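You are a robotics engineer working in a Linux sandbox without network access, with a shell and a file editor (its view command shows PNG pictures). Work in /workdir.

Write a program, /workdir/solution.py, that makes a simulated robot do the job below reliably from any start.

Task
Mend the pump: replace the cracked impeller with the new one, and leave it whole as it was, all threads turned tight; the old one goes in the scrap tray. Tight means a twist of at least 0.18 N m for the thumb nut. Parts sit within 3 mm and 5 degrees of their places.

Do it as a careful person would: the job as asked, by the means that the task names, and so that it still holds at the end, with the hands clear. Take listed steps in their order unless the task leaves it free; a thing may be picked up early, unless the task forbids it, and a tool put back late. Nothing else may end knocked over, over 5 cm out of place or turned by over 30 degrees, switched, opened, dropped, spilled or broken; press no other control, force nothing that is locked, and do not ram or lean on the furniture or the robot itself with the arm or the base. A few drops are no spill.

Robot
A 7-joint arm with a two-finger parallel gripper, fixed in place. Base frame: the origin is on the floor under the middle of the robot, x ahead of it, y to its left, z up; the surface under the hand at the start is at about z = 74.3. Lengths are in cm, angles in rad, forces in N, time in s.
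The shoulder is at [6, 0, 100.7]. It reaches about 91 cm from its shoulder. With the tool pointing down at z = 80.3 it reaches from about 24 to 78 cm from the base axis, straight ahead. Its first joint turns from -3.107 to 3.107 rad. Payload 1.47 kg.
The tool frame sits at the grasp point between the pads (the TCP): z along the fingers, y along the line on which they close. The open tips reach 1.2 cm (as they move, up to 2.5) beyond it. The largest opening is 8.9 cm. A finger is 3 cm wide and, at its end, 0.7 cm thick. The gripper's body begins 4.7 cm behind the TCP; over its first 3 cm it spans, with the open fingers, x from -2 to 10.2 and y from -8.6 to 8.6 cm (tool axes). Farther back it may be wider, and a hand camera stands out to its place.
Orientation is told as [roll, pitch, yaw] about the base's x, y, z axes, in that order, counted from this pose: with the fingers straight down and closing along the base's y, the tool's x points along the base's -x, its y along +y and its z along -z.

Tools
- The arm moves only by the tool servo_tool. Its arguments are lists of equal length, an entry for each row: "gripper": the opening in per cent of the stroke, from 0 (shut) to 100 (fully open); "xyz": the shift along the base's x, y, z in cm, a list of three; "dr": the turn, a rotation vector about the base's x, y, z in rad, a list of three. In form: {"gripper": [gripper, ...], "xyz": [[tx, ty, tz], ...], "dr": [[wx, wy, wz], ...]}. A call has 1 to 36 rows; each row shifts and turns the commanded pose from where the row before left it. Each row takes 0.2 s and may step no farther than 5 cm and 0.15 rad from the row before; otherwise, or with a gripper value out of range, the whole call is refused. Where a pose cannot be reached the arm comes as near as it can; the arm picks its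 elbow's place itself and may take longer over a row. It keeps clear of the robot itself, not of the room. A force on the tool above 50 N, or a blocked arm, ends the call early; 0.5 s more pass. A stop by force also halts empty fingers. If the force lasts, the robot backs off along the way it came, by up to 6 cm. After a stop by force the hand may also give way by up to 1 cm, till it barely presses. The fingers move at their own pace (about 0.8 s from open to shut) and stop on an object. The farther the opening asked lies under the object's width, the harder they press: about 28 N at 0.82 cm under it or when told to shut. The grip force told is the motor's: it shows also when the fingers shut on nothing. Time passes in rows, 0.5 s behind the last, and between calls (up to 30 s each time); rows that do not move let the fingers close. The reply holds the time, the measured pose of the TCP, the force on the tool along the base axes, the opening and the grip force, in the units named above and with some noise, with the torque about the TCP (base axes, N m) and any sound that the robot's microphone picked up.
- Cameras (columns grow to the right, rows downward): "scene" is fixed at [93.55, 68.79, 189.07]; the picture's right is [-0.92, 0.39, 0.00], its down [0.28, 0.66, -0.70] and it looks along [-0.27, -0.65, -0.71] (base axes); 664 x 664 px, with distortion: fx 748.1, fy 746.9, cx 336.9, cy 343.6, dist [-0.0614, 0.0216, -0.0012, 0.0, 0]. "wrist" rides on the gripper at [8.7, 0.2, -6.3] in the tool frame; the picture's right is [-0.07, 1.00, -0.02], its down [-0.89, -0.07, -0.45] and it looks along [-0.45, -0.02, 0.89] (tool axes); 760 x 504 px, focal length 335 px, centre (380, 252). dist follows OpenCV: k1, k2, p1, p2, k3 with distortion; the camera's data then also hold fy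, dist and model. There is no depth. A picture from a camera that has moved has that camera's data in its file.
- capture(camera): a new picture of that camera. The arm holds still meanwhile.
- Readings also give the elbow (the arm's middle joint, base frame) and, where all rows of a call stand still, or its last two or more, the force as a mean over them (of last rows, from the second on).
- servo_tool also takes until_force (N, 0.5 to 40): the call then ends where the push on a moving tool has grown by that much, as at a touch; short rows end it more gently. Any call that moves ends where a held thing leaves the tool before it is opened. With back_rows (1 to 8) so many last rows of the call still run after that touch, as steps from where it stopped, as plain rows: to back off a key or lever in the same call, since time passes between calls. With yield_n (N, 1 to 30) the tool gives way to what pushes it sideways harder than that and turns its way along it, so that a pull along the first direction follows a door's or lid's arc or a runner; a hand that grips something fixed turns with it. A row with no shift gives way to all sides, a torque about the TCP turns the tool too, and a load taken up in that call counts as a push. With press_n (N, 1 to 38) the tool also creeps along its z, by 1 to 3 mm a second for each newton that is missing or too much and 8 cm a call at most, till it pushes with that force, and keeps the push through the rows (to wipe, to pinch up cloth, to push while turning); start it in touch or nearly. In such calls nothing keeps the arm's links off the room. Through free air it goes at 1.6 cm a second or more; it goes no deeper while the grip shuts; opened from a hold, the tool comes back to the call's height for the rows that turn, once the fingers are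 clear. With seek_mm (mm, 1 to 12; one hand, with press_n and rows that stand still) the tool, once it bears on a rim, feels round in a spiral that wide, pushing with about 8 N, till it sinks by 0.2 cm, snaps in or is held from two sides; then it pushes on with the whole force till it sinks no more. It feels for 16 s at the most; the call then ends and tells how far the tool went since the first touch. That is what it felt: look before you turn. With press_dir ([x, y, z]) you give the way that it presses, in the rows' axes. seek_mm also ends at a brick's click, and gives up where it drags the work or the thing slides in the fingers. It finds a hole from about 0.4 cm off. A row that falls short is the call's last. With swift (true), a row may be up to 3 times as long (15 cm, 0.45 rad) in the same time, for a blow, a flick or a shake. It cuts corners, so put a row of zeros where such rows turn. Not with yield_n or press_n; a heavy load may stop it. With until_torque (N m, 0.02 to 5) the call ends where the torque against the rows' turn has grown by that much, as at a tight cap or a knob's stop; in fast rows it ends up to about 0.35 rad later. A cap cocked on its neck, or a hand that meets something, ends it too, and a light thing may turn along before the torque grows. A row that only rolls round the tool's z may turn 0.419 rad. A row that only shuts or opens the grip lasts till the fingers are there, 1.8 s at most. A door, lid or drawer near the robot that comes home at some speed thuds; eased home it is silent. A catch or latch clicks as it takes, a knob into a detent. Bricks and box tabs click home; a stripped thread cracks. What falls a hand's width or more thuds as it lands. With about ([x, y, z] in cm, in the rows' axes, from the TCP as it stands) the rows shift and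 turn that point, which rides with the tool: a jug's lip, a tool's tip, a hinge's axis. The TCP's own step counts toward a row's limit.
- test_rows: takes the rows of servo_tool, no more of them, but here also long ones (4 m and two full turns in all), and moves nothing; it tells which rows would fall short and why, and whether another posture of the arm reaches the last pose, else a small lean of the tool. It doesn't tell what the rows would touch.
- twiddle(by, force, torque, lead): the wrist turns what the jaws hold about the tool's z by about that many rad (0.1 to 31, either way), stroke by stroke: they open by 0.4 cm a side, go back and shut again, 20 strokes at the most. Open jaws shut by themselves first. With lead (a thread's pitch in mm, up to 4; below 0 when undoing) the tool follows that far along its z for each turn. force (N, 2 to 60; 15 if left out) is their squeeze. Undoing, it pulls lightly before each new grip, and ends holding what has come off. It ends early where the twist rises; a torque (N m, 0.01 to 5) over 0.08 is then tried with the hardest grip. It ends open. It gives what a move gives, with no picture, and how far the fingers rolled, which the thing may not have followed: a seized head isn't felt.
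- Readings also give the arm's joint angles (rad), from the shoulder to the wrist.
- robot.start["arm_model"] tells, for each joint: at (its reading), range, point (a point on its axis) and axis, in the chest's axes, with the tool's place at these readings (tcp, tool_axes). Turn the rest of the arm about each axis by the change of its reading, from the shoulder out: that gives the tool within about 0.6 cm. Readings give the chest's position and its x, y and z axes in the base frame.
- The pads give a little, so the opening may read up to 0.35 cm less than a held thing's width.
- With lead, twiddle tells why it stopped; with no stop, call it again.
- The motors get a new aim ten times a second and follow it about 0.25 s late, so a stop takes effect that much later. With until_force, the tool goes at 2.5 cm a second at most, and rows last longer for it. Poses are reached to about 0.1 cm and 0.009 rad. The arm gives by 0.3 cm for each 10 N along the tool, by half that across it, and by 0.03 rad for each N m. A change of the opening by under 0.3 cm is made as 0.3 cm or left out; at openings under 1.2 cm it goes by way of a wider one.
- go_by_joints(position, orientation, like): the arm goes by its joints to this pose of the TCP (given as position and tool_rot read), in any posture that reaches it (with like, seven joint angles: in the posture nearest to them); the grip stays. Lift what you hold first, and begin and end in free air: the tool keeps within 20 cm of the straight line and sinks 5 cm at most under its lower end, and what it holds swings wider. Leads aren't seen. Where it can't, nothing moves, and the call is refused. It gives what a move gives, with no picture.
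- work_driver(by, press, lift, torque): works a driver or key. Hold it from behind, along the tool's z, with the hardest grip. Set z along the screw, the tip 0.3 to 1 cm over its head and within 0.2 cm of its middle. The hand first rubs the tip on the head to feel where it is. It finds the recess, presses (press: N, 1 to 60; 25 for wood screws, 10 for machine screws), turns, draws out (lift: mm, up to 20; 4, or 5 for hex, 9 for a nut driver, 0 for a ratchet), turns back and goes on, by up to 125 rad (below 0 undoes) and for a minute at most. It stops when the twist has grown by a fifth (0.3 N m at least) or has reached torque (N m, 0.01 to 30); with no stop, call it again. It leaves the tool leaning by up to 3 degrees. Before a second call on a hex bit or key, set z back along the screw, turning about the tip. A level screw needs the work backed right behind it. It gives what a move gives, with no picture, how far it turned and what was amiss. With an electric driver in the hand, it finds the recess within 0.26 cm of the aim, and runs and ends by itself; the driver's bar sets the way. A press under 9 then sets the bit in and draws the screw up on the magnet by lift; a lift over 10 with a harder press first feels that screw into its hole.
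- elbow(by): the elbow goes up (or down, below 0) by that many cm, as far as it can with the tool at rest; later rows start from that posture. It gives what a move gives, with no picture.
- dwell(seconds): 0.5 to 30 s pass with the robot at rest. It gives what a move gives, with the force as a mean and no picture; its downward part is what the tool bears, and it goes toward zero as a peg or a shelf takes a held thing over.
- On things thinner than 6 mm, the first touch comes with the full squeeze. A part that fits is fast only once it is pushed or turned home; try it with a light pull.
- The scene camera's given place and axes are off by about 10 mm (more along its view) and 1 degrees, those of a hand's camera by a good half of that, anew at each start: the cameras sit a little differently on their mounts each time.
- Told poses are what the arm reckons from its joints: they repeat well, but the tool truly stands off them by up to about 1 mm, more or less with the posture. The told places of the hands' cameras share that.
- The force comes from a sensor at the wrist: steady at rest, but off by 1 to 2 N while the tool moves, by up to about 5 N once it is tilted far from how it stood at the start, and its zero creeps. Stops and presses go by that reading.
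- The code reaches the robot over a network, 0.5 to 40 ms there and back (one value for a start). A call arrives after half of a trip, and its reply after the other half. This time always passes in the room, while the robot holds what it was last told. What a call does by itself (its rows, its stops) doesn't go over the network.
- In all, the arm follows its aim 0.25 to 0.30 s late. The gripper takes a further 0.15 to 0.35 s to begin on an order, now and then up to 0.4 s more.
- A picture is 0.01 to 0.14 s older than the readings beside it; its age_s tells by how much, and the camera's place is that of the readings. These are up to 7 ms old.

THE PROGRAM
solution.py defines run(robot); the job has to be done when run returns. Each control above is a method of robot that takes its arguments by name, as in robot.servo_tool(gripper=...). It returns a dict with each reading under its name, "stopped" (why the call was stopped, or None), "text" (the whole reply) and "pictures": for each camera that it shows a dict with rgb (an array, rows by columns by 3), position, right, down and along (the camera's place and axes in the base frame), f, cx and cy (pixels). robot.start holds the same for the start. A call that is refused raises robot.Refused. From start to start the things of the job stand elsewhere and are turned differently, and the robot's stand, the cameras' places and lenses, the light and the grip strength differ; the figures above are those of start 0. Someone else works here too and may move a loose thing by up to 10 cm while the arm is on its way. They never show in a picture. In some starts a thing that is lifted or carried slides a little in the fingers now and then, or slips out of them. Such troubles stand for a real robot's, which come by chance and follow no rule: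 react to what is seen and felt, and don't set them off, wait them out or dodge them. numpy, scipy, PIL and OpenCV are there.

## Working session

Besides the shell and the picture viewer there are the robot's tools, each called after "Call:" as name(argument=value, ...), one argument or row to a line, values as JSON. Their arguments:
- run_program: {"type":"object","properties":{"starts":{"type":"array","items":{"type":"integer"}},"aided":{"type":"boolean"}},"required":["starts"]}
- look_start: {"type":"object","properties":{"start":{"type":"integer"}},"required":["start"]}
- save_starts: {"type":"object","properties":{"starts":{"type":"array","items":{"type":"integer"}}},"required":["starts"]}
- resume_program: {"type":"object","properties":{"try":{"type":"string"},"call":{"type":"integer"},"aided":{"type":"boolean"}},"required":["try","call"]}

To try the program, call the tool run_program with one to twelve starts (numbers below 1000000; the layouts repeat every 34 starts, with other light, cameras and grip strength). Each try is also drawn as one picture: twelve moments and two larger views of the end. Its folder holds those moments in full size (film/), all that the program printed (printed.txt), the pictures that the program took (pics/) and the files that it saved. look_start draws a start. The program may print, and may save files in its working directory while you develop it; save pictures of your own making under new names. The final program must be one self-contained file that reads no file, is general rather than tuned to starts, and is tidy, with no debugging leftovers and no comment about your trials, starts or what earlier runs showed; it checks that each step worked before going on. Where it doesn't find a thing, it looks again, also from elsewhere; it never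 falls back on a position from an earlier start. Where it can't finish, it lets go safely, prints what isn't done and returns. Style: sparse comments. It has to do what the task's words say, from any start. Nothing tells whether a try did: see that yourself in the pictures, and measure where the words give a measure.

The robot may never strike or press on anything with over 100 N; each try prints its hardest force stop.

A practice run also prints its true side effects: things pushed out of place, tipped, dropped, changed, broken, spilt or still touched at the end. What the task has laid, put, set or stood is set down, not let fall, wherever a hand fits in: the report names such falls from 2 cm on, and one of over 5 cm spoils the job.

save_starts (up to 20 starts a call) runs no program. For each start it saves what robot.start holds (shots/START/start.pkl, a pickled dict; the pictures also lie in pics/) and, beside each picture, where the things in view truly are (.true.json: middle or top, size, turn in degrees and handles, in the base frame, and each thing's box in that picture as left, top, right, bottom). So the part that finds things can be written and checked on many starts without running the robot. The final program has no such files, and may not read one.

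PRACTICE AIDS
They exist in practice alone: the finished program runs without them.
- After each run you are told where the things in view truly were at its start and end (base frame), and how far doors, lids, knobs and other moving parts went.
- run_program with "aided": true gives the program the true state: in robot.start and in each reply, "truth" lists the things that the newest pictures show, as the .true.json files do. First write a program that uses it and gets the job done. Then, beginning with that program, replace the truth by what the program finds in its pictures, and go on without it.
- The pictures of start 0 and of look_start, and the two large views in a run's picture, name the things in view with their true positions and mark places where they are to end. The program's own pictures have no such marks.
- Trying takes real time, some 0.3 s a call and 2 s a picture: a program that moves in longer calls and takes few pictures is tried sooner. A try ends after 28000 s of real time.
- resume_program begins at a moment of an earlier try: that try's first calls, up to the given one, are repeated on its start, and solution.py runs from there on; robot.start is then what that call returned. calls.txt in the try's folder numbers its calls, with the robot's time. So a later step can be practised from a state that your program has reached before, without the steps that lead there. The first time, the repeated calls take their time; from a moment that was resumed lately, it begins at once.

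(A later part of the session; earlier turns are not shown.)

```bash
cd /workdir && cat src/p6_job.py src/p6b_job.py
```

```text
# ---------------------------------------------------------------- the job

TABLE = 74.3             # roughly; it is measured
THREAD = 0.1             # the studs' pitch
TWISTS = (0.27, 0.23)    # N m: aimed at, and made do with where the pads slip; tight is 0.18
PITCHES = (-0.38, 1.12)  # how far the hand can pitch at the table, with its camera down and up

# pitch: about the line on which the fingers close; offset: of the part across the fingers' width
Grip = namedtuple("Grip", "yaw pitch offset", defaults=(0.0, 0.0))


class Job:
    def __init__(self, robot):
        self.robot, self.arm = robot, Arm(robot)
        self.bench = Bench(self.arm.shoulder)

    # ------------------------------------------------------------ getting about

    @property
    def scale(self):
        return self.bench.scale

    @property
    def work_yaw(self):
        """The hand's yaw at the pump: the fingers close across the line of the studs."""
        pump = self.bench.pump
        return min((pump.yaw, pump.yaw + np.pi), key=lambda yaw: abs(self.arm.roll_at(pump.p, yaw)))

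    @property
    def clear_height(self):
        part = self.arm.held
        return self.bench.top + (2 + max(part.in_hand.p[2], 2.5) if part else 7)

    def backed_out(self, tool):
        """The point over everything from which the tool points at where it is."""
        return tool.to_world(UP * (self.clear_height - tool.p[2]) / min(tool.R[2, 2], -0.7))

    def rise_clear(self):
        arm = self.arm
        for _ in range(4):
            point = at_height(self.backed_out(arm.tool), self.clear_height)
            if arm.tool.p[2] > point[2] - 0.6 or not arm.move(arm.pointing_down(point, arm.yaw), step=3.0):
                return
            arm.rows(1.5 * unit(at_height(arm.tool.p - self.bench.pump.p, 0)), until_force=20)
        raise Trouble("the hand is caught")

    def travel(self, point, yaw, height=None):
        """Up, and over everything to above a point, or as far out towards it as is easy to reach."""
        arm = self.arm
        self.rise_clear()
        point = point - heading(arm.azimuth(point)) * max(flat_distance(point, arm.shoulder) - 70, 0)
        if arm.fly(arm.pointing_down(at_height(point, height or self.clear_height), yaw)):
            raise Mishap("the arm met something on its way")

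    def approach(self, target):
        """To a pose, from over everything unless it is at hand; tells whether the hand met something."""
        offset = self.arm.tool.inverse().compose(target)
        if np.hypot(*offset.p[:2]) > 2.5 or np.linalg.norm(rotation_vector(offset.R)) > 0.3:
            self.travel(self.backed_out(target), hand_yaw(target))
        return self.arm.move(target, until_force=6)

    # ------------------------------------------------------------ the survey

    def glimpses(self):
        arm, pictures = self.arm, self.robot.start["pictures"]
        yield View(pictures["wrist"], arm.tool, arm.gap)
        yield View(pictures["scene"])
        for azimuth in (-0.7, -1.4, 0.0, 0.7, 1.4):
            point = at_height(arm.shoulder + 48 * heading(azimuth), TABLE + 40)
            arm.fly(arm.pointing_down(point, arm.yaw_at(point, -2.6)))
            yield arm.look()

    def spot_pump(self, view, near, radius):
        whole, near = self.bench.whole, at_height(near, TABLE)
        shape = whole.shape
        if radius > 20:
            board = Stance(shape.only(shape.rows[:, 2] == BOARD[2]), np.pi)
            poses = search(view, whole, near, radius, (0.95, 1.0, 1.05), 10, sketch=board)
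        else:
            poses = search(view, whole, near, radius, np.arange(0.86, 1.15, 0.02), 3)
        poses = [fit([view], shape, pose, [1, 1, 1.5, 0.015, 0.015, 0.1, 0.04]) for pose in poses]
        best = max(poses, key=lambda pose: agreement(view, shape, pose), default=None)
        return turned_right(view, whole, best) if best and agreement(view, shape, best) > SURE else None

    def find_pump(self):
        arm = self.arm
        for view in self.glimpses():
            pose = self.spot_pump(view, np.zeros(3), 85)
            if pose:
                arm.fly(arm.pointing_down(at_height(pose.p, TABLE + 32), arm.yaw_at(pose.p, -2.5)))
                view = arm.look()
                pose = self.spot_pump(view, pose.p, 9)
            if pose:
                self.bench.pump = pose
                return view
        raise Trouble("the pump is not to be seen")

    def measure_pump(self):
        """Measures the pump together with the wrist camera's mount; gives the views that it took."""
        arm, bench = self.arm, self.bench
        views = [self.find_pump()]
        for roll in (-2.5, -1.2, 0.0, 1.3, 2.6):
            self.travel(bench.pump.p, arm.yaw_at(bench.pump.p, roll), bench.top + 8)
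            views.append(arm.look())
        views += islice(self.lookouts(), 2)
        sightings = [(view, self.spot_pump(view, bench.pump.p, 3)) for view in views]
        sightings = [(view, pose) for view, pose in sightings if pose]
        for _, pose in sightings:
            alike = [(view, other) for view, other in sightings if abs(wrap(other.yaw - pose.yaw)) < 0.2]
            if len(alike) >= 5:
                break
        else:
            raise Mishap("the pump could not be measured")
        spread, mount_spread = [2, 2, 2, 0, 0, 0.1, 0.1], [0.6] * 3 + [0.012] * 3
        pose = reconcile(alike, bench.whole.shape, spread, mount_spread)
        bench.pump = fit(views, bench.whole.shape, pose, spread, (4, 3, 3, 2, 2, 2), mount_spread)
        return views

    def feel_height(self):
        """Level pictures can't tell the camera's height from the pump's; a touch can."""
        arm, bench = self.arm, self.bench
        self.travel(bench.pump.p, self.work_yaw)
        arm.jaws(0)
        if not arm.rise(-8, step=0.25, until_force=2.5):
            raise Mishap("the pump's top is not where it was seen")
        error = arm.tool.p[2] - finger_reach(0) - bench.top
        arm.rise(3)
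        bench.pump = bench.pump.shifted(UP * error)
        arm.mount[:3] -= error * arm.tool_in_camera.R[:, 2]

    def survey(self):
        views = self.measure_pump()[::-1]
        self.feel_height()
        self.bench.take_stock(views)
        self.locate_tray(views)
        view = self.locate(self.bench.new, views)
        self.bench.note_colour(self.bench.new, [view])

    # ------------------------------------------------------------ finding loose things

    def lookouts(self, near=None):
        """Views of the table: first from over a pose, then from places round the pump."""
        arm, pump = self.arm, self.bench.pump
        if near:
            first = np.clip(arm.roll, -2.4, 2.4)
            for roll in (first, first + 2.1, first - 2.1):
                self.travel(near.p, arm.yaw_at(near.p, np.clip(wrap(roll), -Arm.ROLL, Arm.ROLL)), self.bench.top + 7)
                yield arm.look()
        outward = heading(arm.azimuth(pump.p))
        for along, across, roll in ((-17, -15, 2.7), (-17, 15, -2.7), (-9, 18, 0), (-9, -18, 0),
                                    (-3, -22, 1.6), (-3, 22, -1.6), (2, 0, 0)):
            point = pump.p + along * outward + across * np.cross(UP, outward)
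            self.travel(point, arm.yaw_at(point, roll), self.bench.table + 36)
            yield arm.look()

    def locate_tray(self, views=()):
        """Finds the tray; gives the view that shows it."""
        for view in chain(views, self.lookouts(self.bench.tray)):
            if self.bench.find_tray(view):
                return view
        raise Trouble("the scrap tray is not to be seen")

    def locate(self, part, views=()):
        """Finds a loose part, where it was last or anywhere; gives the view that shows it."""
        bench, best, shown = self.bench, Sighting(), None
        for view in chain(views, self.lookouts(part.pose)):
            seen = bench.seek(view, part, True, [part.stance]) if part.pose else Sighting()
            if seen.merit < PLAIN:
                seen = bench.seek(view, part)
            if seen.merit > best.merit:
                best, shown = seen, view
            if best.merit > PLAIN:
                break
        if best.merit < LIKELY:
            raise Trouble(f"the {part.name} is not to be seen")
        bench.believe(part, best)
        return shown

    # ------------------------------------------------------------ taking a part

    def opening_for(self, part):
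        return part.stance.width * self.scale + (1.1 if part in self.bench.nuts else 1.5)

    def grip_pose(self, part, grip, back=0.0):
        """The tool's pose for a grip on a part, with the fingers' corners just clear of its support."""
        stance = part.stance
        point, width = part.pose.to_world(stance.handle + UP * stance.tips), stance.width * self.scale
        turned = self.arm.pointing_down(point + UP * 3, grip.yaw).R @ turn([0, grip.pitch, 0])
        dip = abs(turned[2, 0]) * 1.5 + turned[2, 0] * grip.offset + abs(turned[2, 1]) * (width / 2 + 1.2)
        point = point + UP * max(dip + 0.12 - stance.tips * self.scale, 0)
        return Pose(point - turned @ [grip.offset, 0, finger_reach(width) + back], turned)

    def over(self, part, grip, by):
        return self.grip_pose(part, grip, (part.stance.height - part.stance.tips) * self.scale + by)

    def grip_yaws(self, part):
        if not part.stance.period:
            yaws = self.work_yaw + np.arange(12) * np.pi / 6
        elif part in self.bench.impellers and part.stance is part.upright:
            yaws = self.handy_yaw(part) + np.arange(12) * np.pi / 6
        else:
            yaws = part.pose.yaw + np.array([0, np.pi])
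        return [yaw for yaw in yaws if abs(self.arm.roll_at(part.pose.p, yaw)) < Arm.ROLL + 0.15]

    def handy_yaw(self, part):
        """The hand's yaw on a loose part that comes to the working yaw at the pump."""
        if part.stance is part.upright and part.stance.period:
            return self.work_yaw + part.pose.yaw - self.bench.home(part).yaw
        return self.work_yaw

    def choose_grip(self, part, failed):
        """The squarest and roomiest grip on a loose part, unlike those that failed; None if none has room."""
        arm, bench, stance = self.arm, self.bench, part.stance
        pitches = (0, 0.15, -0.15, 0.3, -0.3, 0.45, -0.45, 0.6)
        offsets = (0, 0.45, -0.45, 0.9, -0.9, 1.3, -1.3) if part in bench.nuts else (0, 0.6, -0.6)
        grips = [Grip(*values) for values in product(self.grip_yaws(part), pitches, offsets)]
        tools = [self.grip_pose(part, grip) for grip in grips]
        cost = bench.crowding(part, tools, self.opening_for(part))
        cost[cost > 2] = np.inf
        point, reach = part.pose.to_world(stance.handle + UP * stance.tips), finger_reach(stance.width * self.scale)
        handy = self.handy_yaw(part)
        for i, (grip, tool) in enumerate(zip(grips, tools)):
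            shallow = tool.to_local(point)[2] - reach
            cost[i] += 2 * abs(grip.pitch) + 0.4 * abs(grip.offset) + 1.5 * shallow + 10 * (not arm.reaches(tool))
            cost[i] += 0.04 * stance.span * abs(wrap(grip.yaw - handy))
            for other in failed:
                cost[i] += 2 * np.exp(-4 * wrap(grip.yaw - other.yaw) ** 2 - 25 * (grip.pitch - other.pitch) ** 2)
        return grips[cost.argmin()] if cost.min() < np.inf else None

    def hover(self, part, grip):
        """Brings the open fingers just over a part; tells whether they got there."""
        self.arm.jaws(self.opening_for(part))
        return not self.approach(self.over(part, grip, 1.0))

    def look_closely(self, part):
        """From just over a part, sees how it lies; tells whether it is there."""
        seen = self.bench.seek(self.arm.look(), part, nearby=True)
        if seen.merit > LIKELY:
            self.bench.believe(part, seen)
        return seen.merit > LIKELY

    def come_over(self, part, failed):
        """Finds a loose part and brings the fingers just over it; gives the grip that they are set for."""
        self.locate(part)
        for _ in range(8):
            stance, pose, grip = part.stance, part.pose, self.choose_grip(part, failed)
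            if grip and not self.hover(part, grip):
                failed.append(grip)
                self.locate(part)
            elif not (grip and self.look_closely(part)):
                part.misses.append(pose.p)
                self.locate(part)
            elif part.stance is stance and flat_distance(*(p.to_world(stance.handle) for p in (pose, part.pose))) < 1:
                alike = min(stance.period / len(stance.aliases), np.pi)
                turned = wrap(part.pose.yaw - pose.yaw, alike) if alike else 0.0
                if abs(turned) < 0.15:
                    return grip._replace(yaw=grip.yaw + turned)
        raise Trouble(f"the hand can't get at the {part.name}")

    def close_on(self, part, grip):
        """From just over a part, takes it; tells whether the fingers hold it."""
        arm, target = self.arm, self.grip_pose(part, grip)
        arm.settle(self.over(part, grip, 0.4), 0.1)
        if not arm.move(target, step=0.3, until_force=4):
            arm.settle(target)
        elif arm.tool.p[2] - target.p[2] < 0.45:
            arm.rise(0.15)
        else:
            return False
        return self.shut_on(part)

    def shut_on(self, part):
        arm = self.arm
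        arm.jaws(0)
        if not 0.5 < arm.gap / (part.stance.width * self.scale) < 1.2:
            arm.jaws(self.opening_for(part))
            return False
        pose = part.pose if part.stance.period else part.pose.spun(arm.yaw - part.pose.yaw)
        held = arm.tool.inverse().compose(pose)
        # The pads set the part's axis square to the line on which they close.
        squaring = turn(np.cross(held.R[:, 2], unit(held.R[:, 2] * [1, 0, 1])))
        arm.held, part.in_hand = part, held.swung(squaring, UP * (finger_reach(arm.gap) - 0.5))
        return True

    def check_grip(self, part):
        """Sees how the part sits in the fingers now."""
        view = self.arm.look()
        pose = find_in_hand(view, part.stance, view.tool.compose(part.in_hand))
        if pose:
            part.in_hand = view.tool.inverse().compose(pose)

    def is_square(self, part):
        """Whether the part is so held that it can be fitted."""
        tilt = np.pi - part.in_hand.tilt
        if part.stance is not part.upright:
            return False
        if part in self.bench.nuts:
            return tilt < 0.1
        tool = self.seat_pose(part)
        return tilt < 0.2 and abs(self.arm.roll_at(tool.p, hand_yaw(tool))) < Arm.ROLL + 0.2

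    def check_square(self, part):
        self.check_grip(part)
        if not self.is_square(part):
            raise Mishap(f"the {part.name} has shifted in the fingers")

    def pick(self, part, to_fit):
        """Finds a part and takes it up; upright and squarely, if it is to be fitted."""
        failed = []
        for _ in range(12):
            grip = self.come_over(part, failed)
            if self.bench.is_home(part):
                self.unseat(part)
            elif to_fit and not failed and self.can_turn(part):
                if not self.turn_over(part):
                    failed.append(Grip(part.pose.yaw, PITCHES[1]))
                continue
            elif self.close_on(part, grip):
                self.arm.rise(0.6, step=0.4)
                self.back_off(3)
            else:
                failed.append(grip)
                continue
            if not to_fit or self.is_square(part):
                return
            self.park(part)
            failed.clear()
        raise Trouble(f"the {part.name} could not be picked up")

    # ------------------------------------------------------------ righting a toppled part

    def turning_yaws(self, point):
        """The yaws at which the hand pitches across the arm, where the wrist is freest."""
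        return [self.arm.yaw_at(point, side * np.pi / 2 + more) for side in (-1, 1) for more in (0, 0.25, -0.25)]

    def turning_poses(self, part, pose):
        """The tool's poses for taking a toppled part pitched one way, and laying it down pitched the other."""
        stance, width = part.stance, part.stance.width * self.scale
        lay = PITCHES[0] - 0.085 * max(stance.span - 1.5, 0)
        take, margin = min(PITCHES[1], lay + stance.tilt), 0.17 * width
        pivot = np.array([margin - 1.5, 0, finger_reach(width) - margin])
        low = max(stance.waist * self.scale, 0.15 + margin * (np.sin(take) + np.cos(take)))
        poses = []
        for pitch, height in ((take, low), (lay, stance.sweep * self.scale)):
            turned = yaw_matrix(pose.yaw) @ TOOL_DOWN @ turn([0, pitch, 0])
            poses.append(Pose(pose.to_world(stance.handle) + height * UP - turned @ pivot, turned))
        return poses

    def turning_cost(self, part, poses):
        arm = self.arm
        tools = [tool for pose in poses for tool in self.turning_poses(part, pose)]
        cost = self.bench.crowding(part, tools, self.opening_for(part))
        cost += [10 * (not arm.reaches(tool)) for tool in tools]
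        askew = np.array([abs(abs(arm.roll_at(pose.p, pose.yaw)) - np.pi / 2) for pose in poses])
        return cost.reshape(-1, 2).max(1) + 3 * np.maximum(askew - 0.3, 0)

    def can_turn(self, part):
        """Whether the part is toppled and has room to be turned where it lies."""
        if part.stance is part.upright:
            return False
        yaws = [part.pose.yaw] if part.stance.period else self.turning_yaws(part.pose.p)
        poses = [part.pose.spun(yaw - part.pose.yaw) for yaw in yaws]
        cost = self.turning_cost(part, poses)
        part.pose = poses[cost.argmin()]
        return cost.min() < 0.8 and part.pose.p[2] < self.bench.table + 0.3

    def turn_over(self, part):
        """Turns a toppled part by up to a quarter turn towards upright; tells whether it did."""
        arm, stance = self.arm, part.stance
        take, lay = self.turning_poses(part, part.pose)
        self.travel(take.p, part.pose.yaw)
        if arm.move(take.shifted(UP * (stance.height + 2)), until_force=12):
            return False
        arm.settle(take.shifted(UP * (stance.height + 0.5)), 0.1)
        if arm.touch(stance.height + 1.0, 4):
            arm.rise(0.15)
        if arm.tool.p[2] - take.p[2] > 0.5 or not self.shut_on(part):
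            arm.rise(stance.height + 2)
            return False
        arm.rise(stance.sweep + 1, step=0.7)
        arm.move(lay.shifted(UP * 2), step=0.5)
        arm.touch(3 + stance.sweep / 4)
        left = stance.tilt - arm.tool.compose(part.in_hand).tilt
        point = at_height(arm.tool.compose(part.in_hand).to_world(UP * stance.waist), part.pose.p[2])
        arm.jaws(self.opening_for(part))
        part.stance = min(part.stances, key=lambda other: abs(other.tilt - left))
        part.pose = Pose(point, part.pose.yaw, self.scale)
        arm.rise(stance.span + 2.5, step=0.5)
        return True

    # ------------------------------------------------------------ setting a part down

    def carrying(self, part, point, yaw):
        """The tool's pose for holding a part level at a point, leaning only where the reach needs it."""
        turned = Pose(point, yaw_matrix(yaw) @ TOOL_DOWN).compose(part.in_hand).yaw
        tool = Pose(point, turned, self.scale).compose(part.in_hand.inverse())
        return tool.swung(self.arm.pointing_down(tool.p, 0.0).R @ TOOL_DOWN, point)

    def lowest(self, part, tool):
        foot = tool.compose(part.in_hand).to_world(part.stance.shape.rows[:, :3] * [1, 1, 0])
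        return min(foot[:, 2].min(), tool.to_world(hand_points(self.arm.gap))[:, 2].min())

    def placing_cost(self, part, tools):
        cost = self.bench.crowding(part, tools, self.opening_for(part))
        for i, tool in enumerate(tools):
            yaw = hand_yaw(tool)
            cost[i] += 0.05 * abs(wrap(yaw - self.work_yaw))
            cost[i] += 10 * (abs(self.arm.roll_at(tool.p, yaw)) > Arm.ROLL - 0.1)
        return cost

    def choose_spot(self, part, shunned):
        """A bare place for the held part and the hand's yaw there; for a toppled one, with room to turn it."""
        bench, upright = self.bench, part.stance is part.upright
        points, room = bench.open_spots(part, shunned)
        level_yaws = self.work_yaw + np.arange(8) * np.pi / 4
        spots = [(point, yaw) for point in points for yaw in (level_yaws if upright else self.turning_yaws(point))]
        tools = [self.carrying(part, point, yaw) for point, yaw in spots]
        poses = [tool.compose(part.in_hand) for tool in tools]
        outlines = np.array([pose.to_world(part.stance.shape.rows[::6, :3]) for pose in poses])
        cost = bench.plan.lookup(bench.spot_cost, np.array([point for point, _ in spots]))
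        cost += 2 * np.maximum(2.5 - bench.plan.lookup(room, outlines).min(1), 0) + self.placing_cost(part, tools)
        if not upright:
            cost += 2 * self.turning_cost(part, poses)
        return spots[cost.argmin()]

    def back_off(self, by):
        self.arm.move(self.arm.tool.shifted(-by * self.arm.tool.R[:, 2]), step=0.7)

    def let_go(self, part):
        arm = self.arm
        pose = arm.tool.compose(part.in_hand)
        part.pose = Pose(pose.p, pose.yaw, self.scale)
        arm.jaws(self.opening_for(part))
        self.back_off(finger_reach(arm.gap) - part.in_hand.to_world(UP * part.stance.height)[2] + 1)

    def set_down(self, part, point, yaw, slack):
        """Lowers the part till it stands; keeps hold of it if it meets something more than slack too soon."""
        arm = self.arm
        self.travel(self.backed_out(self.carrying(part, point, yaw)), yaw)
        self.check_grip(part)
        target = self.carrying(part, point, yaw)
        above = target.shifted(UP * (point[2] + 1.2 - self.lowest(part, target)))
        if (arm.move(above, until_force=5) or arm.touch(3.5)) and self.lowest(part, arm.tool) - point[2] < slack:
            self.let_go(part)
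            return True
        return False

    def park(self, part):
        shunned = []
        for slack in (0.6, 0.6, 1.2, 2.0):
            point, yaw = self.choose_spot(part, shunned)
            if self.set_down(part, point, yaw, slack):
                return
            shunned.append(point)
        raise Trouble(f"the {part.name} could not be set down")

    def free_hand(self):
        part = self.arm.held
        if part:
            part.pose = self.arm.tool.compose(part.in_hand)
            if self.bench.is_home(part):
                self.let_go(part)
            else:
                self.park(part)
```

```bash
cd /workdir && cat src/p6c_job.py src/p5b_bench.py
```

```text
    # ------------------------------------------------------------ stripping the pump

    def entry(self, part):
        """How far over its seat a part meets the shaft or the studs."""
        return ((SHAFT_TOP if part in self.bench.impellers else STUD_TOP) - part.seat.p[2]) * self.scale

    def take_seated(self, part, yaw):
        part.pose = self.bench.home(part)
        if not (self.hover(part, Grip(yaw)) and self.close_on(part, Grip(yaw))):
            raise Mishap(f"the {part.name} could not be gripped")

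    def regrip(self, nut, roll):
        """Lets go of a nut on its stud, rolls the wrist round and takes the nut again."""
        arm = self.arm
        arm.jaws(self.opening_for(nut))
        target = self.grip_pose(nut, Grip(arm.yaw_at(nut.pose.p, roll)))
        if flat_distance(arm.tool.p, target.p) > 0.3:
            arm.settle(self.grip_pose(nut, Grip(arm.yaw)), 0.1)
        arm.spin(roll - arm.roll, rise=target.p[2] - arm.tool.p[2])
        arm.settle(target, 0.1)
        if not self.shut_on(nut):
            raise Mishap("a thumb nut is not on its stud")

    def unscrew(self, nut):
        arm, stroke = self.arm, 2 * Arm.ROLL
        rise = THREAD * stroke / (2 * np.pi)
        self.take_seated(nut, arm.yaw_at(nut.pose.p, -Arm.ROLL))
        for _ in range(16):
            arm.spin(stroke, rise)
            if arm.strain(0.35, 4):
                arm.rise(2.0, step=0.5)
                return
            nut.pose = nut.pose.shifted(UP * rise)
            self.regrip(nut, -Arm.ROLL)
        raise Trouble("a thumb nut does not come off")

    def pull_off(self, part):
        arm = self.arm
        self.take_seated(part, self.work_yaw)
        free = arm.tool.p[2] + self.entry(part) + 0.2
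        if part in self.bench.impellers or arm.rise(free - arm.tool.p[2], step=0.25, until_force=15):
            if not arm.strain(max(free - arm.tool.p[2], 0.2), 40):
                raise Mishap(f"the {part.name} does not come off")
        arm.rise(1.0, step=0.3)

    def unseat(self, part):
        if part in self.bench.nuts:
            self.unscrew(part)
        else:
            self.pull_off(part)

    def take_off(self, part):
        bench = self.bench
        self.free_hand()
        if part.in_hand is None:
            self.unseat(part)
        else:
            self.come_over(part, [])
            if not bench.on_pump(part.pose.p) and not bench.in_tray(part.pose.p):
                return
            self.pick(part, to_fit=False)
        self.park(part)

    def read_shaft(self):
        """Sees by the old impeller's bore how the shaft is turned."""
        bench, old = self.bench, self.bench.old
        for yaw in self.work_yaw + np.array([0.0, 0.8, -0.8]):
            old.pose = bench.home(old)
            self.hover(old, Grip(yaw))
            view = self.arm.look()
            seen = bench.seek(view, old, True, [old.upright])
            if seen.merit > SURE:
                old.seat = bench.new.seat = Pose(old.seat.p, seen.pose.yaw - bench.pump.yaw)
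                old.pose = bench.home(old)
                bench.note_colour(old, [view])
                return
        raise Trouble("the cracked impeller is not to be seen")

    def scrap(self, part):
        bench = self.bench
        self.free_hand()
        if part.in_hand is None:
            self.read_shaft()
            self.unseat(part)
        else:
            try:
                self.pick(part, to_fit=False)
            except Trouble:
                if self.arm.held or not bench.in_tray(part.pose.p):
                    raise
                return
        for slack in (1.5, 1.5, 2.0):
            self.locate_tray()
            point, yaws = bench.tray.p + UP * TRAY_FLOOR, self.work_yaw + np.arange(12) * np.pi / 6
            cost = self.placing_cost(part, [self.carrying(part, point, yaw) for yaw in yaws])
            if self.set_down(part, point, yaws[cost.argmin()], slack):
                self.locate(part, [self.locate_tray()])
                break
        if self.arm.held or not bench.in_tray(part.pose.p):
            raise Mishap(f"the {part.name} is not in the tray")

    # ------------------------------------------------------------ building it up

    def seat_pose(self, part):
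        """The tool's pose that holds the part on its seat. An impeller fits either way round."""
        turns = (0.0, np.pi) if part in self.bench.impellers else (0.0,)
        poses = [self.bench.home(part).spun(angle).compose(part.in_hand.inverse()) for angle in turns]
        return min(poses, key=lambda tool: abs(self.arm.roll_at(tool.p, hand_yaw(tool))))

    def insert(self, part):
        """Lowers a part onto the studs or the shaft, trying round about where it does not go on."""
        arm, entry, keyed = self.arm, self.entry(part), part in self.bench.impellers
        force, enough = (18, entry - 0.65) if keyed else (4, 0.28)
        self.travel(self.bench.pump.p, hand_yaw(self.seat_pose(part)))
        self.check_square(part)
        arm.move(self.seat_pose(part).shifted(UP * (entry + 1.2)), until_force=5)
        for attempt in range(8):
            self.check_square(part)
            target = self.seat_pose(part).shifted(0.09 * np.sqrt(attempt) * heading(2.4 * attempt))
            arm.settle(target.shifted(UP * (entry + 0.6)), 0.1)
            arm.settle(target.shifted(UP * (entry + 0.25)), 0.04)
            arm.touch(entry + 0.7)
            if arm.tool.p[2] - target.p[2] > 0.2:
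                arm.strain(target.p[2] + 0.15 - arm.tool.p[2], force)
            left = arm.tool.p[2] - target.p[2]
            if left < enough:
                self.let_go(part)
                return
            arm.rise(entry + 1.0 - left + 0.03 * force, step=0.4)
        raise Mishap(f"the {part.name} does not go on")

    def press_home(self, part, force):
        """Pushes on a fitted part's top with the shut fingers, and feels that it is right down."""
        arm, home = self.arm, self.bench.home(part)
        rim = 1.6 * (part is self.bench.housing) * arm.tool.R[:, 1]
        top = home.to_world(UP * part.upright.height) + at_height(rim, finger_reach(0))
        arm.jaws(0)
        arm.settle(arm.pointing_down(at_height(top, arm.tool.p[2]), arm.yaw), 0.1)
        for _ in range(3):
            met = arm.touch(arm.tool.p[2] - top[2] + 0.6)
            if met and force:
                arm.strain(-2.0, force)
            left = arm.tool.p[2] - top[2]
            arm.rise(1.5)
            if met and abs(left) < 0.25:
                part.pose = home
                return
        raise Mishap(f"the {part.name} is not right down on its seat")

    def start_nut(self, nut):
        """Sets a nut on its stud and turns it till the thread holds it."""
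        arm, seat = self.arm, self.bench.home(nut).p
        yaw, tip = arm.yaw_at(seat, Arm.ROLL), seat + UP * self.entry(nut)
        for attempt in range(6):
            self.travel(seat, yaw)
            arm.move(self.carrying(nut, tip + UP * 1.0, yaw), until_force=5)
            self.check_square(nut)
            target = self.carrying(nut, tip + 0.07 * np.sqrt(attempt) * heading(2.4 * attempt), yaw)
            arm.settle(target.shifted(UP * 0.3), 0.04)
            arm.touch(1.2)
            arm.rise(-0.2)
            axis = arm.tool.compose(nut.in_hand).p - arm.tool.p
            arm.spin(-5.2, -THREAD, pace=0.146, about=axis.tolist(), until_torque=0.12)
            height = arm.tool.compose(nut.in_hand).p[2]
            if not arm.strain(0.35, 5):
                nut.pose = Pose(at_height(seat, height), 0.0, self.scale)
                return
        self.rise_clear()
        raise Mishap("a thumb nut does not take on its thread")

    def run_down(self, nut):
        arm, stroke = self.arm, 2 * Arm.ROLL
        for _ in range(14):
            self.regrip(nut, Arm.ROLL)
            stopped = arm.spin(-stroke, -THREAD * stroke / (2 * np.pi), pace=0.25, until_torque=0.1)
            nut.pose = nut.pose.shifted(-UP * THREAD * (Arm.ROLL - arm.roll) / (2 * np.pi))
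            if stopped and nut.pose.p[2] - self.bench.home(nut).p[2] < 0.3:
                break
        self.let_go(nut)

    def put_on(self, part, force):
        self.free_hand()
        self.pick(part, to_fit=True)
        if part in self.bench.nuts:
            self.start_nut(part)
            self.run_down(part)
        else:
            self.insert(part)
        self.press_home(part, force)

    def tighten(self, nut):
        """Turns a nut till it has stood the full twist three times."""
        arm, stood = self.arm, 0
        self.free_hand()
        self.take_seated(nut, arm.yaw_at(nut.pose.p, 1.5))
        for torque in np.repeat(TWISTS, 5):
            arm.spin(-3.4, pace=0.1, until_torque=float(torque))
            stood += "torque" in str(arm.reading["stopped"])
            if stood == 3:
                self.let_go(nut)
                return
            self.regrip(nut, 1.5)
        raise Mishap("a thumb nut does not come tight")

    # ------------------------------------------------------------ all of it

    def steps(self):
        bench = self.bench
        nuts = list(zip(("first", "second"), bench.nuts))
        return ([("find the pump, the new impeller and the tray", self.survey)]
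                + [(f"take off the {which} thumb nut", partial(self.take_off, nut)) for which, nut in nuts]
                + [("take off the strainer", partial(self.take_off, bench.strainer)),
                   ("take off the housing", partial(self.take_off, bench.housing)),
                   ("put the cracked impeller in the tray", partial(self.scrap, bench.old)),
                   ("fit the new impeller", partial(self.put_on, bench.new, 36)),
                   ("fit the housing", partial(self.put_on, bench.housing, 8)),
                   ("fit the strainer", partial(self.put_on, bench.strainer, 8))]
                + [(f"screw on the {which} thumb nut", partial(self.put_on, nut, 0)) for which, nut in nuts]
                + [(f"tighten the {which} thumb nut", partial(self.tighten, nut)) for which, nut in nuts])

    def withdraw(self):
        for step in (self.free_hand, self.rise_clear):
            with suppress(Trouble, self.robot.Refused):
                step()


def persist(step):
    for _ in range(7):
        with suppress(Mishap):
            return step()
    return step()


def run(robot):
    job = Job(robot)
    steps = job.steps()
    try:
        while steps:
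            persist(steps[0][1])
            steps.pop(0)
        print("The pump is mended, and the cracked impeller is in the scrap tray.")
    except (Trouble, robot.Refused) as trouble:
        print(f"Stopped: {trouble}. Not done: {'; '.join(name for name, _ in steps)}.")
    job.withdraw()
# ---------------------------------------------------------------- what is where

# The agreement from which a shape is worth a closer look, counts as seen, and ends a search.
LIKELY, SURE, PLAIN = 0.33, 0.5, 0.6
YELLOW = (0.26, 0.68, 0.98)

Sighting = namedtuple("Sighting", "merit stance pose", defaults=(0.0, None, None))


def hand_points(gap):
    """Points on the fingers (the first 18), their links, the camera and the wrist, in the tool's frame."""
    tip = finger_reach(gap)
    fingers = [[x, side * (gap / 2 + out), tip - up] for out, up in ((0, 0), (0.7, 0), (1.4, 2.5), (4.2, 6))
               for x in (-1.5, 0, 1.5) for side in (-1, 1)]
    camera = list(product((6.5, 10.5), (-4, 0, 4), (-4.7, -8)))
    wrist = [r * heading(a) - back * UP for r, back in ((3.5, 8), (4.5, 12), (4.5, 16), (4.5, 20), (8, 25))
             for a in np.arange(8) * np.pi / 4]
    return np.vstack([fingers, camera, wrist])


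class Bench:
    """The pump, its parts, the tray and the table round them."""

    def __init__(self, shoulder):
        self.shoulder = shoulder
        self.nuts = [make_nut(side) for side in (-1, 1)]
        self.strainer, self.housing = make_strainer(), make_housing()
        self.old, self.new = make_impeller("cracked impeller"), make_impeller("new impeller")
        self.new.colour = np.array(YELLOW)
        self.covers = [self.housing, self.strainer] + self.nuts
        self.impellers = [self.old, self.new]
        self.parts = self.covers + self.impellers
        self.whole, self.motor = make_pump(self.covers), motor_shape()
        self.pump = self.tray = self.plan = None
        self.bare = self.openness = self.tabletop = self.doubtful = self.spot_cost = None

    @property
    def scale(self):
        return self.pump.scale

    @property
    def table(self):
        return self.pump.p[2]

    @property
    def top(self):
        return self.table + self.whole.height * self.scale

    def home(self, part):
        return self.pump.compose(part.seat)

    def is_home(self, part):
        offset = self.home(part).to_local(part.pose.p)
        return part.stance is part.upright and np.hypot(*offset[:2]) < 0.6 and abs(offset[2]) < 0.9

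    def in_tray(self, point):
        return (np.abs(self.tray.to_local(point)) < np.multiply(TRAY, [0.42, 0.42, 0.8])).all()

    def on_pump(self, point):
        return point[2] > self.table + 4

    def take_stock(self, views):
        """Notes the covers' places and colours, and maps the table."""
        for part in self.covers:
            part.pose = self.home(part)
            self.note_colour(part, views)
        plan = self.plan = Plan(self.pump)
        plain, seen = np.sum([plain_cells(view, self.pump) for view in views], axis=0)
        self.bare = plain > 0.5 * seen
        self.openness = plan.share(self.bare, 2)
        out = plan.distance(self.shoulder)
        known = plan.clearance((plain == 0) & (board_distance(self.pump, plan.points) > 2)) < 4
        self.tabletop = known & (out > 20) & (out < 85)
        # Whatever stands behind the pump may be tall.
        self.doubtful = (plan.clearance(known) < 4) & (out > flat_distance(self.pump.p, self.shoulder))
        # Parts are best laid near the pump and far from the table's edges.
        cost = 0.02 * plan.distance(self.pump.p) - 2 * plan.share(self.bare & (out < 78), 11)
        self.spot_cost = np.where((out > 32) & (out < 66), cost, np.inf)

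    def note_colour(self, part, views):
        seen = [colours_inside(view, part.stance.shape, part.pose) for view in views]
        part.colour = np.median(np.vstack(seen), axis=0)

    def solids(self, but):
        others = [(part.stance.shape, part.pose) for part in self.parts if part is not but and part.pose]
        return [(self.motor, self.pump), (tray_shape(), self.tray)] + others

    # ------------------------------------------------------------ finding things in a picture

    def find_tray(self, view):
        """Notes where the tray stands; tells whether the view shows all of it."""
        shape, on_table = tray_shape(), self.plan.share(self.tabletop, 5) > 0.2
        patches = [patch for patch in red_patches(view, self.pump)
                   if self.plan.lookup(on_table, patch.p) and board_distance(self.pump, patch.p) > 1]
        poses = [fit([view], shape, patch.spun(angle), [1, 1, 0, 0, 0, 0.2, 0.02], (14, 12, 9, 6, 4, 3, 2))
                 for patch in patches for angle in (0, np.pi / 2)]
        best = max(poses, key=lambda pose: agreement(view, shape, pose) - 2 * abs(pose.scale - 1), default=None)
        if not best or agreement(view, shape, best) < 0.42 or Edges(view, shape, best).keep.mean() < 0.85:
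            return False
        self.tray = best
        self.tabletop |= self.plan.distance(best.p) < 12
        return True

    def levels(self):
        """The heights at which a part may rest, each with a test of where."""
        def off_board(points):
            return (np.abs(self.pump.to_local(points)[..., :2]) > np.subtract(BOARD[:2], 0.5)).any(-1)

        def on_board(points):
            return board_distance(self.pump, points) < 0.5

        def over_motor(points):
            return np.linalg.norm(self.pump.to_local(points)[..., :2], axis=-1) < STUD + 1.5

        high = [PLATE, SHAFT_TOP, PLATE + BODY + EAR / 2, STUD_TOP, self.whole.height]
        levels = [(0.0, off_board), (BOARD[2], on_board)] + [(z, over_motor) for z in high]
        return [(self.table + z * self.scale, where) for z, where in levels]

    def sighting(self, view, part, stance, pose, doubt=0.0):
        """Rates a pose by edges and colour; lower where another part is seen, or this one was sought in vain."""
        seen = colours_inside(view, stance.shape, pose)
        in_view = len(seen) / len(stance.shape.rows)
        merit = agreement(view, stance.shape, pose) - doubt - 0.5 * max(0.55 - in_view, 0)
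        if part.colour is not None and len(seen):
            merit -= 0.5 * max(0.7 - likeness(seen, part.colour).mean(), 0)
        sight = unit(pose.p - view.camera().p)
        for other in self.nuts + self.impellers:
            if other is not part and other.pose and other.upright.span >= part.upright.span:
                apart = other.pose.p - pose.p
                merit -= 0.4 * (np.linalg.norm(apart - 0.65 * sight * (sight @ apart)) < other.upright.span + 0.3)
        return Sighting(merit - 0.1 * sum(np.linalg.norm(pose.p - miss) < 1.5 for miss in part.misses), stance, pose)

    def seek(self, view, part, nearby=False, stances=None):
        """The likeliest sighting of a part: close to where it was last, or else anywhere."""
        eye, solids, levels = view.camera().p, self.solids(part), self.levels()
        if nearby:
            places = [(at_height(part.pose.p, z), 2, where) for z, where in levels if abs(z - part.pose.p[2]) < 1.3]
        else:
            places = [(at_height(self.pump.p, z), 9 if self.on_pump(z * UP) else 50, where) for z, where in levels]
        found = []
        for stance, (centre, radius, where) in product(stances or part.stances, places):
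            def allowed(points):
                fine = where(points) & self.plan.lookup(self.tabletop, points)
                for shape, pose in solids:
                    fine[fine] = ~shape.hides(pose.to_local(points[fine]), pose.to_local(eye))
                return fine

            for pose in search(view, stance, centre, radius, (self.scale,), 8 if radius > 9 else 2, allowed=allowed):
                pose = fit([view], stance.shape, pose, [1, 1, 0.02, 0, 0, 0.2 * bool(stance.period), 0])
                found.append(self.sighting(view, part, stance, turned_right(view, stance, pose)))
        found.sort(key=lambda seen: -seen.merit)
        if not found or found[0].merit < SURE + 0.2:
            for _, stance, pose in found[:3] + [(0, part.stance, part.pose)] * nearby:
                found += self.leaning(view, part, stance, pose)
        return max(found, key=lambda seen: seen.merit, default=Sighting())

    def leaning(self, view, part, stance, level):
        """Sightings of a part that is propped up on something."""
        lean = min(0.7 / stance.span, 0.4)
        for tip in [np.zeros(3)] + [lean * heading(k * np.pi / 2) for k in range(4)]:
            start = level.swung(turn(tip), level.to_world(UP * stance.height / 2))
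            pose = fit([view], stance.shape, start, [1, 1, 0.4, 0.1, 0.1, 0.2 * bool(stance.period), 0])
            if pose.p[2] > self.table - 0.15 and abs(pose.p[2] - level.p[2]) < 1.3 and pose.tilt < 0.7:
                yield self.sighting(view, part, stance, pose, doubt=0.12)

    def believe(self, part, seen):
        """Takes a sighting as true. A symmetrical part is taken to have turned the least that it can have."""
        pose, period = seen.pose, seen.stance.period
        if period and part.pose:
            pose = pose.spun(period * np.round(wrap(part.pose.yaw - pose.yaw) / period))
        part.stance, part.pose = seen.stance, pose

    # ------------------------------------------------------------ room for the hand and for parts

    def crowding(self, part, tools, gap):
        """For each pose of the tool, how much is in the hand's way; from about 1 on it would touch."""
        hand = hand_points(gap)
        points = np.array([tool.to_world(hand) for tool in tools])
        room = np.min([pose.scale * shape.distance(pose.to_local(points)) for shape, pose in self.solids(part)], axis=0)
        fingers, body = points[:, :12], points[:, 18:]
        low = body[..., 2] < self.table + 5
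        unsure = self.plan.lookup(self.doubtful, body) | low & ~self.plan.lookup(self.bare, body)
        return (2.5 * np.maximum(0.5 - room[:, :18].min(1), 0) + 0.5 * np.maximum(2.5 - room[:, 18:].min(1), 0)
                + 2.5 * unsure.mean(1) + 0.3 * (1 - self.plan.lookup(self.openness, fingers).min(1)))

    def open_spots(self, part, shunned):
        """The best bare places for a part, and the room round each cell of the plan."""
        plan, free = self.plan, self.bare & (self.plan.distance(self.tray.p) > 8)
        for shape, pose in self.solids(part):
            free &= shape.distance(pose.to_local(plan.points + UP * 0.3)) > 1
        for point in shunned:
            free &= plan.distance(point) > part.stance.span
        room = plan.clearance(free)
        chosen = (room > 2 + min(part.stance.span, 3)) & (np.indices(room.shape) % 4 == 0).all(0)
        chosen &= np.isfinite(self.spot_cost)
        if not chosen.any():
            raise Trouble(f"there is no room to set the {part.name} down")
        return plan.points[chosen][np.argsort(self.spot_cost[chosen])[:150]], room
```

```bash
cd /workdir && cat src/p2_parts.py src/p5_arm.py
```

```text
# ---------------------------------------------------------------- the pump's parts
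# Nominal sizes; the pump's true scale is measured. A part's frame is at the middle of its
# foot, with x along the line of the studs (the impeller's: along its bore).

STUD, STUD_TOP = 6.4, 15.8
PLATE, IMPELLER_SEAT, SHAFT_TOP = 12.23, 12.45, 14.07
BODY, EAR = 2.29, 0.49
BOARD = (10.0, 8.0, 1.12)
SPOUT_X, SPOUT_END, SPOUT_RADIUS = -1.21, -8.46, 1.145
TRAY, TRAY_FLOOR = (11.8, 9.8, 2.5), 0.4


def nut_shape():
    shape = Shape(0.2)
    shape.cylinder(0, 1.295, 0.65, 1.59, foot=True)
    shape.ring(0, 1.61, 0.302)
    shape.rod(0.55 * UP, 1.7 * UP, 1.295, 4)
    shape.cylinder(0, 0.79, 0.03, 0.61, foot=True)
    shape.ring(0, 0, 0.41)
    shape.rod(0 * UP, 0.6 * UP, 0.79, 2)
    return shape


def strainer_shape():
    shape = Shape()
    shape.cylinder(0, 2.5, 0, 2.715)
    shape.cylinder(0, 3.01, 0, 0.22)
    shape.box([-6, -0.59, 0], [6, 0.59, EAR + 0.1])
    for side in (-1, 1):
        shape.cylinder(side * STUD, 1.087, 0, EAR)
        shape.ring(side * STUD, EAR, 0.333)
        for y in (-0.593, 0.593):
            shape.line([side * 3.0, y, EAR], [side * 5.4, y, EAR], 7)
    return shape


def housing_shape():
    shape = Shape()
    shape.cylinder(0, 4.007, 0, BODY, foot=True)
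    shape.cylinder(0, 1.893, 0, 3.706)
    shape.ring(0, 3.706, 1.463)
    for side in (-1, 1):
        shape.cylinder(side * STUD, 1.004, 0, BODY, foot=True)
        shape.ring(side * STUD, BODY, 0.33)
        shape.box([side * 4.8 - 1, -0.61, 0], [side * 4.8 + 1, 0.61, BODY + 0.1])
        for y in (-0.608, 0.608):
            shape.line([side * 4.0, y, BODY], [side * 5.6, y, BODY], 5)
    shape.rod([SPOUT_X, -4.2, 1.19], [SPOUT_X, SPOUT_END, 1.19], SPOUT_RADIUS, 12)
    shape.box([SPOUT_X - 0.8, SPOUT_END, 0.5], [SPOUT_X + 0.8, -3.6, 1.9])
    return shape


def impeller_shape():
    shape = Shape()
    shape.outline(rectangle(0.461, 0.327), 2.63, 5)
    shape.cylinder(0, 2.895, 0, 0.305, foot=True)
    shape.cylinder(0, 0.905, 0, 2.53)
    shape.cylinder(0, 0.808, 0, 2.63)
    for k in range(6):
        vane = [r * heading(k * np.pi / 3 + a) + 1.53 * UP for r, a in ((1, -0.018), (1.96, 0.083), (2.85, 0.333))]
        for a, b in zip(vane, vane[1:]):
            side = 0.13 * np.cross(UP, unit(b - a))
            shape.line(a + side, b + side, 3)
            shape.line(a - side, b - side, 3)
    return shape


def motor_shape():
    shape = Shape()
    shape.cylinder(0, 5.99, 11.06, PLATE, foot=True)
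    shape.cylinders.append((0, 5.3, 0, 11.5))
    shape.outline(rectangle(*BOARD[:2]), BOARD[2], 20)
    shape.box([-BOARD[0], -BOARD[1], -5], BOARD)
    for side in (-1, 1):
        shape.box([side * 6.3 - 0.9, -4, 0], [side * 6.3 + 0.9, 4, 6.1])
        shape.box([side * 6.39 - 1.39, -1.42, 11.3], [side * 6.39 + 1.39, 1.42, PLATE + 0.1])
        shape.line([side * 7.78, -0.9, PLATE], [side * 7.78, 0.9, PLATE], 4)
        for y in (-1.42, 1.42):
            shape.line([side * 6.0, y, PLATE], [side * 7.4, y, PLATE], 4)
    return shape


def tray_shape():
    shape = Shape()
    x, y, z = np.multiply(TRAY, [0.5, 0.5, 1])
    shape.outline(rectangle(x, y), z, 10)
    for side in (-1, 1):
        shape.box([side * (x - 0.4) - 0.4, -y, 0], [side * (x - 0.4) + 0.4, y, z])
        shape.box([-x, side * (y - 0.4) - 0.4, 0], [x, side * (y - 0.4) + 0.4, z])
    return shape


class Stance:
    """A way for a thing to rest, in an upright frame on the support under its middle.
    period: the turn after which it is the same; width, tips: the grip's size and the fingertips'
    height; aliases: turns that look alike; detail: picks the edge points that tell these apart."""

    def __init__(self, shape, period, width=0.0, tips=0.0, aliases=(0.0,), detail=None):
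        self.shape, self.period, self.width, self.tips, self.aliases = shape, period, width, tips, aliases
        self.detail = shape.only(detail(shape.rows)) if detail else shape
        self.height = shape.rows[:, 2].max()
        self.span = np.linalg.norm(shape.rows[:, :2], axis=1).max()
        self.tilt, self.handle = 0.0, np.zeros(3)


class Toppled(Stance):
    """The stance of a thing spun about z and then tilted about y. hold: the point of it to grip."""

    def __init__(self, shape, tilt, hold, width, period=2 * np.pi, spin=0.0, **looks):
        turned = turn([0, tilt, 0]) @ yaw_matrix(spin)
        frame = Pose(-hold[2] * turned[:, 2], turned)
        self.waist = -frame.to_world(shape.rows[:, :3])[:, 2].min()
        shape = shape.moved(frame.shifted(self.waist * UP))
        super().__init__(shape, period, width, max(self.waist - 0.9, 0.3), **looks)
        self.tilt, self.handle = tilt, frame.to_world(hold)
        self.sweep = np.linalg.norm(shape.rows[:, :2] - self.handle[:2], axis=1).max()


class Part:
    def __init__(self, name, stances, x, z):
        self.name, self.stances, self.seat = name, stances, Pose([x, 0, z])
        self.upright = self.stance = stances[0]
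        self.pose = self.in_hand = self.colour = None
        self.misses = []  # places where it was thought to be, and was not


def on_spout(rows):
    return np.abs(rows[:, 6]) == SPOUT_RADIUS


def on_bore(rows):
    return np.hypot(rows[:, 0], rows[:, 1]) < 0.6


def make_nut(side):
    shape, hold = nut_shape(), 1.13 * UP
    stances = [Stance(shape, 0.0, 2.56, 0.35), Toppled(shape, np.pi, hold, 2.56, 0.0),
               Toppled(shape, np.pi / 2, hold, 2.56), Toppled(shape, 0.89, hold, 2.56)]
    return Part("thumb nut", stances, side * STUD, PLATE + BODY + EAR)


def make_strainer():
    underside = strainer_shape()
    underside.ring(0, 0, 3.01)
    underside.ring(0, 0, 2.1)
    underside.rows[underside.rows[:, 2] == EAR, 2] = 0
    stances = [Stance(strainer_shape(), np.pi, 5.2, 1.0), Toppled(underside, np.pi, 0.1 * UP, 6.0, np.pi)]
    return Part("strainer", stances, 0, PLATE + BODY)


def make_housing():
    underside = housing_shape()
    underside = underside.only(underside.rows[:, 2] > 0)
    underside.rows[underside.rows[:, 2] == BODY, 2] = 0
    underside.ring(0, 0, 3.42)
    looks = dict(aliases=(0.0, np.pi), detail=on_spout)
    stances = [Stance(housing_shape(), 2 * np.pi, 3.8, BODY + 0.22, **looks),
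               Toppled(underside, np.pi, [SPOUT_X, -6.3, 1.6], 2 * SPOUT_RADIUS, spin=-np.pi / 2, **looks)]
    return Part("housing", stances, 0, PLATE)


def make_impeller(name):
    shape = impeller_shape()
    rings = shape.only(shape.rows[:, 7] > 0)
    stances = [Stance(shape, np.pi, 1.83, 1.67, (0.0, np.pi / 3, -np.pi / 3), on_bore),
               Toppled(rings, 2.56, 0.15 * UP, 5.75)]
    return Part(name, stances, 0, IMPELLER_SEAT)


def make_pump(parts):
    shape = motor_shape()
    for part in parts:
        shape.include(part.upright.shape, part.seat.p[0], part.seat.p[2])
    return Stance(shape, 2 * np.pi, aliases=(0.0, np.pi), detail=on_spout)


# ---------------------------------------------------------------- the arm

class Trouble(Exception):
    """A step that could not be done."""


class Mishap(Trouble):
    """A step that went wrong, and may be tried again."""


class Arm:
    WRIST = (7.6, 24.7)  # the wrist joint, from a TCP that points down: towards the base, and up
    STRETCH = 64.2       # shoulder to wrist joint, with the elbow not quite straight
    ROLL = 2.7           # the last joint's usable turn, either way

    def __init__(self, robot):
        self.robot, self.reading = robot, robot.start
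        self.shoulder = np.array(robot.start["chest position"], float) + [6.0, 0.0, 0.0]
        self.opening, self.held = 100.0, None
        self.mount, self.tare = np.zeros(6), np.zeros(3)
        self.tool_in_camera = View(robot.start["pictures"]["wrist"]).told.inverse().compose(self.tool)

    @property
    def tool(self):
        turned = Rotation.from_euler("xyz", self.reading["tool_rot"]).as_matrix()
        return Pose(self.reading["position"], turned @ TOOL_DOWN)

    @property
    def yaw(self):
        return hand_yaw(self.tool)

    @property
    def gap(self):
        return self.reading["finger_gap"]

    @property
    def load(self):
        return self.reading["wrist_force"] - self.tare

    @property
    def roll(self):
        joint = self.reading["joint angles"][6]
        return wrap(self.roll_at(self.tool.p, self.yaw) + joint) - joint

    def azimuth(self, point):
        return float(np.arctan2(point[1] - self.shoulder[1], point[0] - self.shoulder[0]))

    def roll_at(self, point, yaw):
        return wrap(yaw - self.azimuth(point) - np.pi)

    def yaw_at(self, point, roll):
        return self.azimuth(point) + np.pi + roll

    def reaches(self, tool):
        x, y, z = (tool.to_world(-self.WRIST[1] * UP) - self.shoulder) @ tool.R
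        return np.hypot(np.hypot(x, y) - self.WRIST[0], z) < self.STRETCH

    def pointing_down(self, point, yaw):
        """The tool at a point, leaning outward as far as the reach needs it."""
        axis = np.cross(heading(self.azimuth(point)), UP)
        for lean in np.arange(0, 0.9, 0.02):
            tool = Pose(point, turn(axis * lean) @ yaw_matrix(yaw) @ TOOL_DOWN)
            if self.reaches(tool):
                return tool
        raise Trouble("a place is out of the arm's reach")

    def note(self, reading):
        """Takes in a reply; tells whether the call was stopped."""
        self.reading = reading
        if self.held and (self.gap < 0.6 or "left the tool" in str(reading["stopped"])):
            part, self.held = self.held, None
            part.pose = self.tool.compose(part.in_hand)
            self.reading = self.robot.dwell(seconds=3)
            raise Mishap(f"the {part.name} slipped from the fingers")
        return bool(reading["stopped"])

    def fly(self, target):
        """Through free air to a pose, with the elbow up; tells whether it was stopped."""
        like = [self.azimuth(target.p), 0.3, 0.0, 1.3, 0.0, 1.3, -self.roll_at(target.p, hand_yaw(target))]
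        angles = Rotation.from_matrix(target.R @ TOOL_DOWN).as_euler("xyz").tolist()
        try:
            stopped = self.note(self.robot.go_by_joints(position=target.p.tolist(), orientation=angles, like=like))
        except self.robot.Refused:
            stopped = self.move(target, step=2.5)
        if not stopped:
            self.tare = np.array(self.reading["wrist_force"], float)
        return stopped

    def rows(self, shifts, turns=None, **options):
        """Runs the rows; tells whether they were stopped."""
        shifts = np.reshape(shifts, (-1, 3)).astype(float)
        turns = np.zeros_like(shifts) if turns is None else np.reshape(turns, (-1, 3))
        for i in range(0, len(shifts), 36):
            part = slice(i, i + 36)
            if self.note(self.robot.servo_tool(gripper=[self.opening] * len(shifts[part]),
                                               xyz=shifts[part].tolist(), dr=turns[part].tolist(), **options)):
                return True
        return False

    def move(self, target, step=4.0, **options):
        """Straight to a pose, round the way that the wrist allows; tells whether it was stopped."""
        start = self.tool
        swing = (self.yaw_at(target.p, self.roll_at(target.p, hand_yaw(target)))
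                 - self.yaw_at(start.p, self.roll))
        tip = rotation_vector(yaw_matrix(-swing) @ target.R @ start.R.T)
        count = int(max(np.linalg.norm(target.p - start.p) / step, (abs(swing) + np.linalg.norm(tip)) / 0.145)) + 1
        frames = [yaw_matrix(swing * t) @ turn(tip * t) for t in np.linspace(0, 1, count + 1)]
        turns = [rotation_vector(b @ a.T) for a, b in zip(frames, frames[1:])]
        rest = [np.zeros(3)]
        return self.rows([(target.p - start.p) / count] * count + rest, turns + rest, **options)

    def settle(self, target, within=0.05):
        for _ in range(3):
            tool = self.tool
            if (flat_distance(tool.p, target.p) < within and abs(tool.p[2] - target.p[2]) < 3 * within
                    and np.linalg.norm(rotation_vector(target.R @ tool.R.T)) < 0.12 * within):
                break
            self.move(target, step=1.0)

    def rise(self, by, step=2.0, **options):
        count = int(abs(by) / step) + 1
        return self.rows([UP * by / count] * count, **options)

    def touch(self, depth, force=3.0):
        """Creeps down till it pushes with this force, and eases off; tells whether the force came."""
        height = self.tool.p[2]
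        if self.rise(-depth, step=max(0.1, depth / 35), until_force=force):
            return True
        if self.tool.p[2] > height - depth + 0.2:
            self.rise(self.tool.p[2] - height + depth)
        return False

    def shed(self, load):
        """Steps so as to be rid of this load. The arm gives most on a slant, upward and outward."""
        slant = UP + 0.5 * heading(self.azimuth(self.tool.p))
        self.rows(0.028 * load + 0.035 * slant * (slant @ load))

    def ease(self):
        for _ in range(6):
            if np.linalg.norm(self.load) > 3:
                self.shed(self.load * min(1, 15 / np.linalg.norm(self.load)))

    def strain(self, travel, force):
        """Pulls straight up ever harder (or pushes, for a travel below 0), with no side load.
        Ends eased off, at that travel or that force; tells whether it went all the way."""
        goal, sense = self.tool.p[2] + travel, np.sign(travel)
        for _ in range(45):
            if sense * (self.tool.p[2] - goal) > 0 or -sense * self.load[2] > force:
                break
            self.shed(at_height(self.load, 4 * sense))
        went = sense * (self.tool.p[2] - goal) > 0
        self.ease()
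        return went

    def spin(self, angle, rise=0.0, pace=0.41, **options):
        count = int(abs(angle) / pace) + 1
        return self.rows([UP * rise / count] * count, [UP * angle / count] * count, **options)

    def jaws(self, gap):
        self.opening = float(np.clip(100 * gap / STROKE, 0, 100))
        if gap > 0:
            self.held = None
        self.rows(np.zeros(3))

    def look(self):
        view = View(self.robot.capture(camera="wrist")["pictures"]["wrist"], None, self.gap, self.mount)
        view.tool = view.told.compose(self.tool_in_camera)
        return view
```

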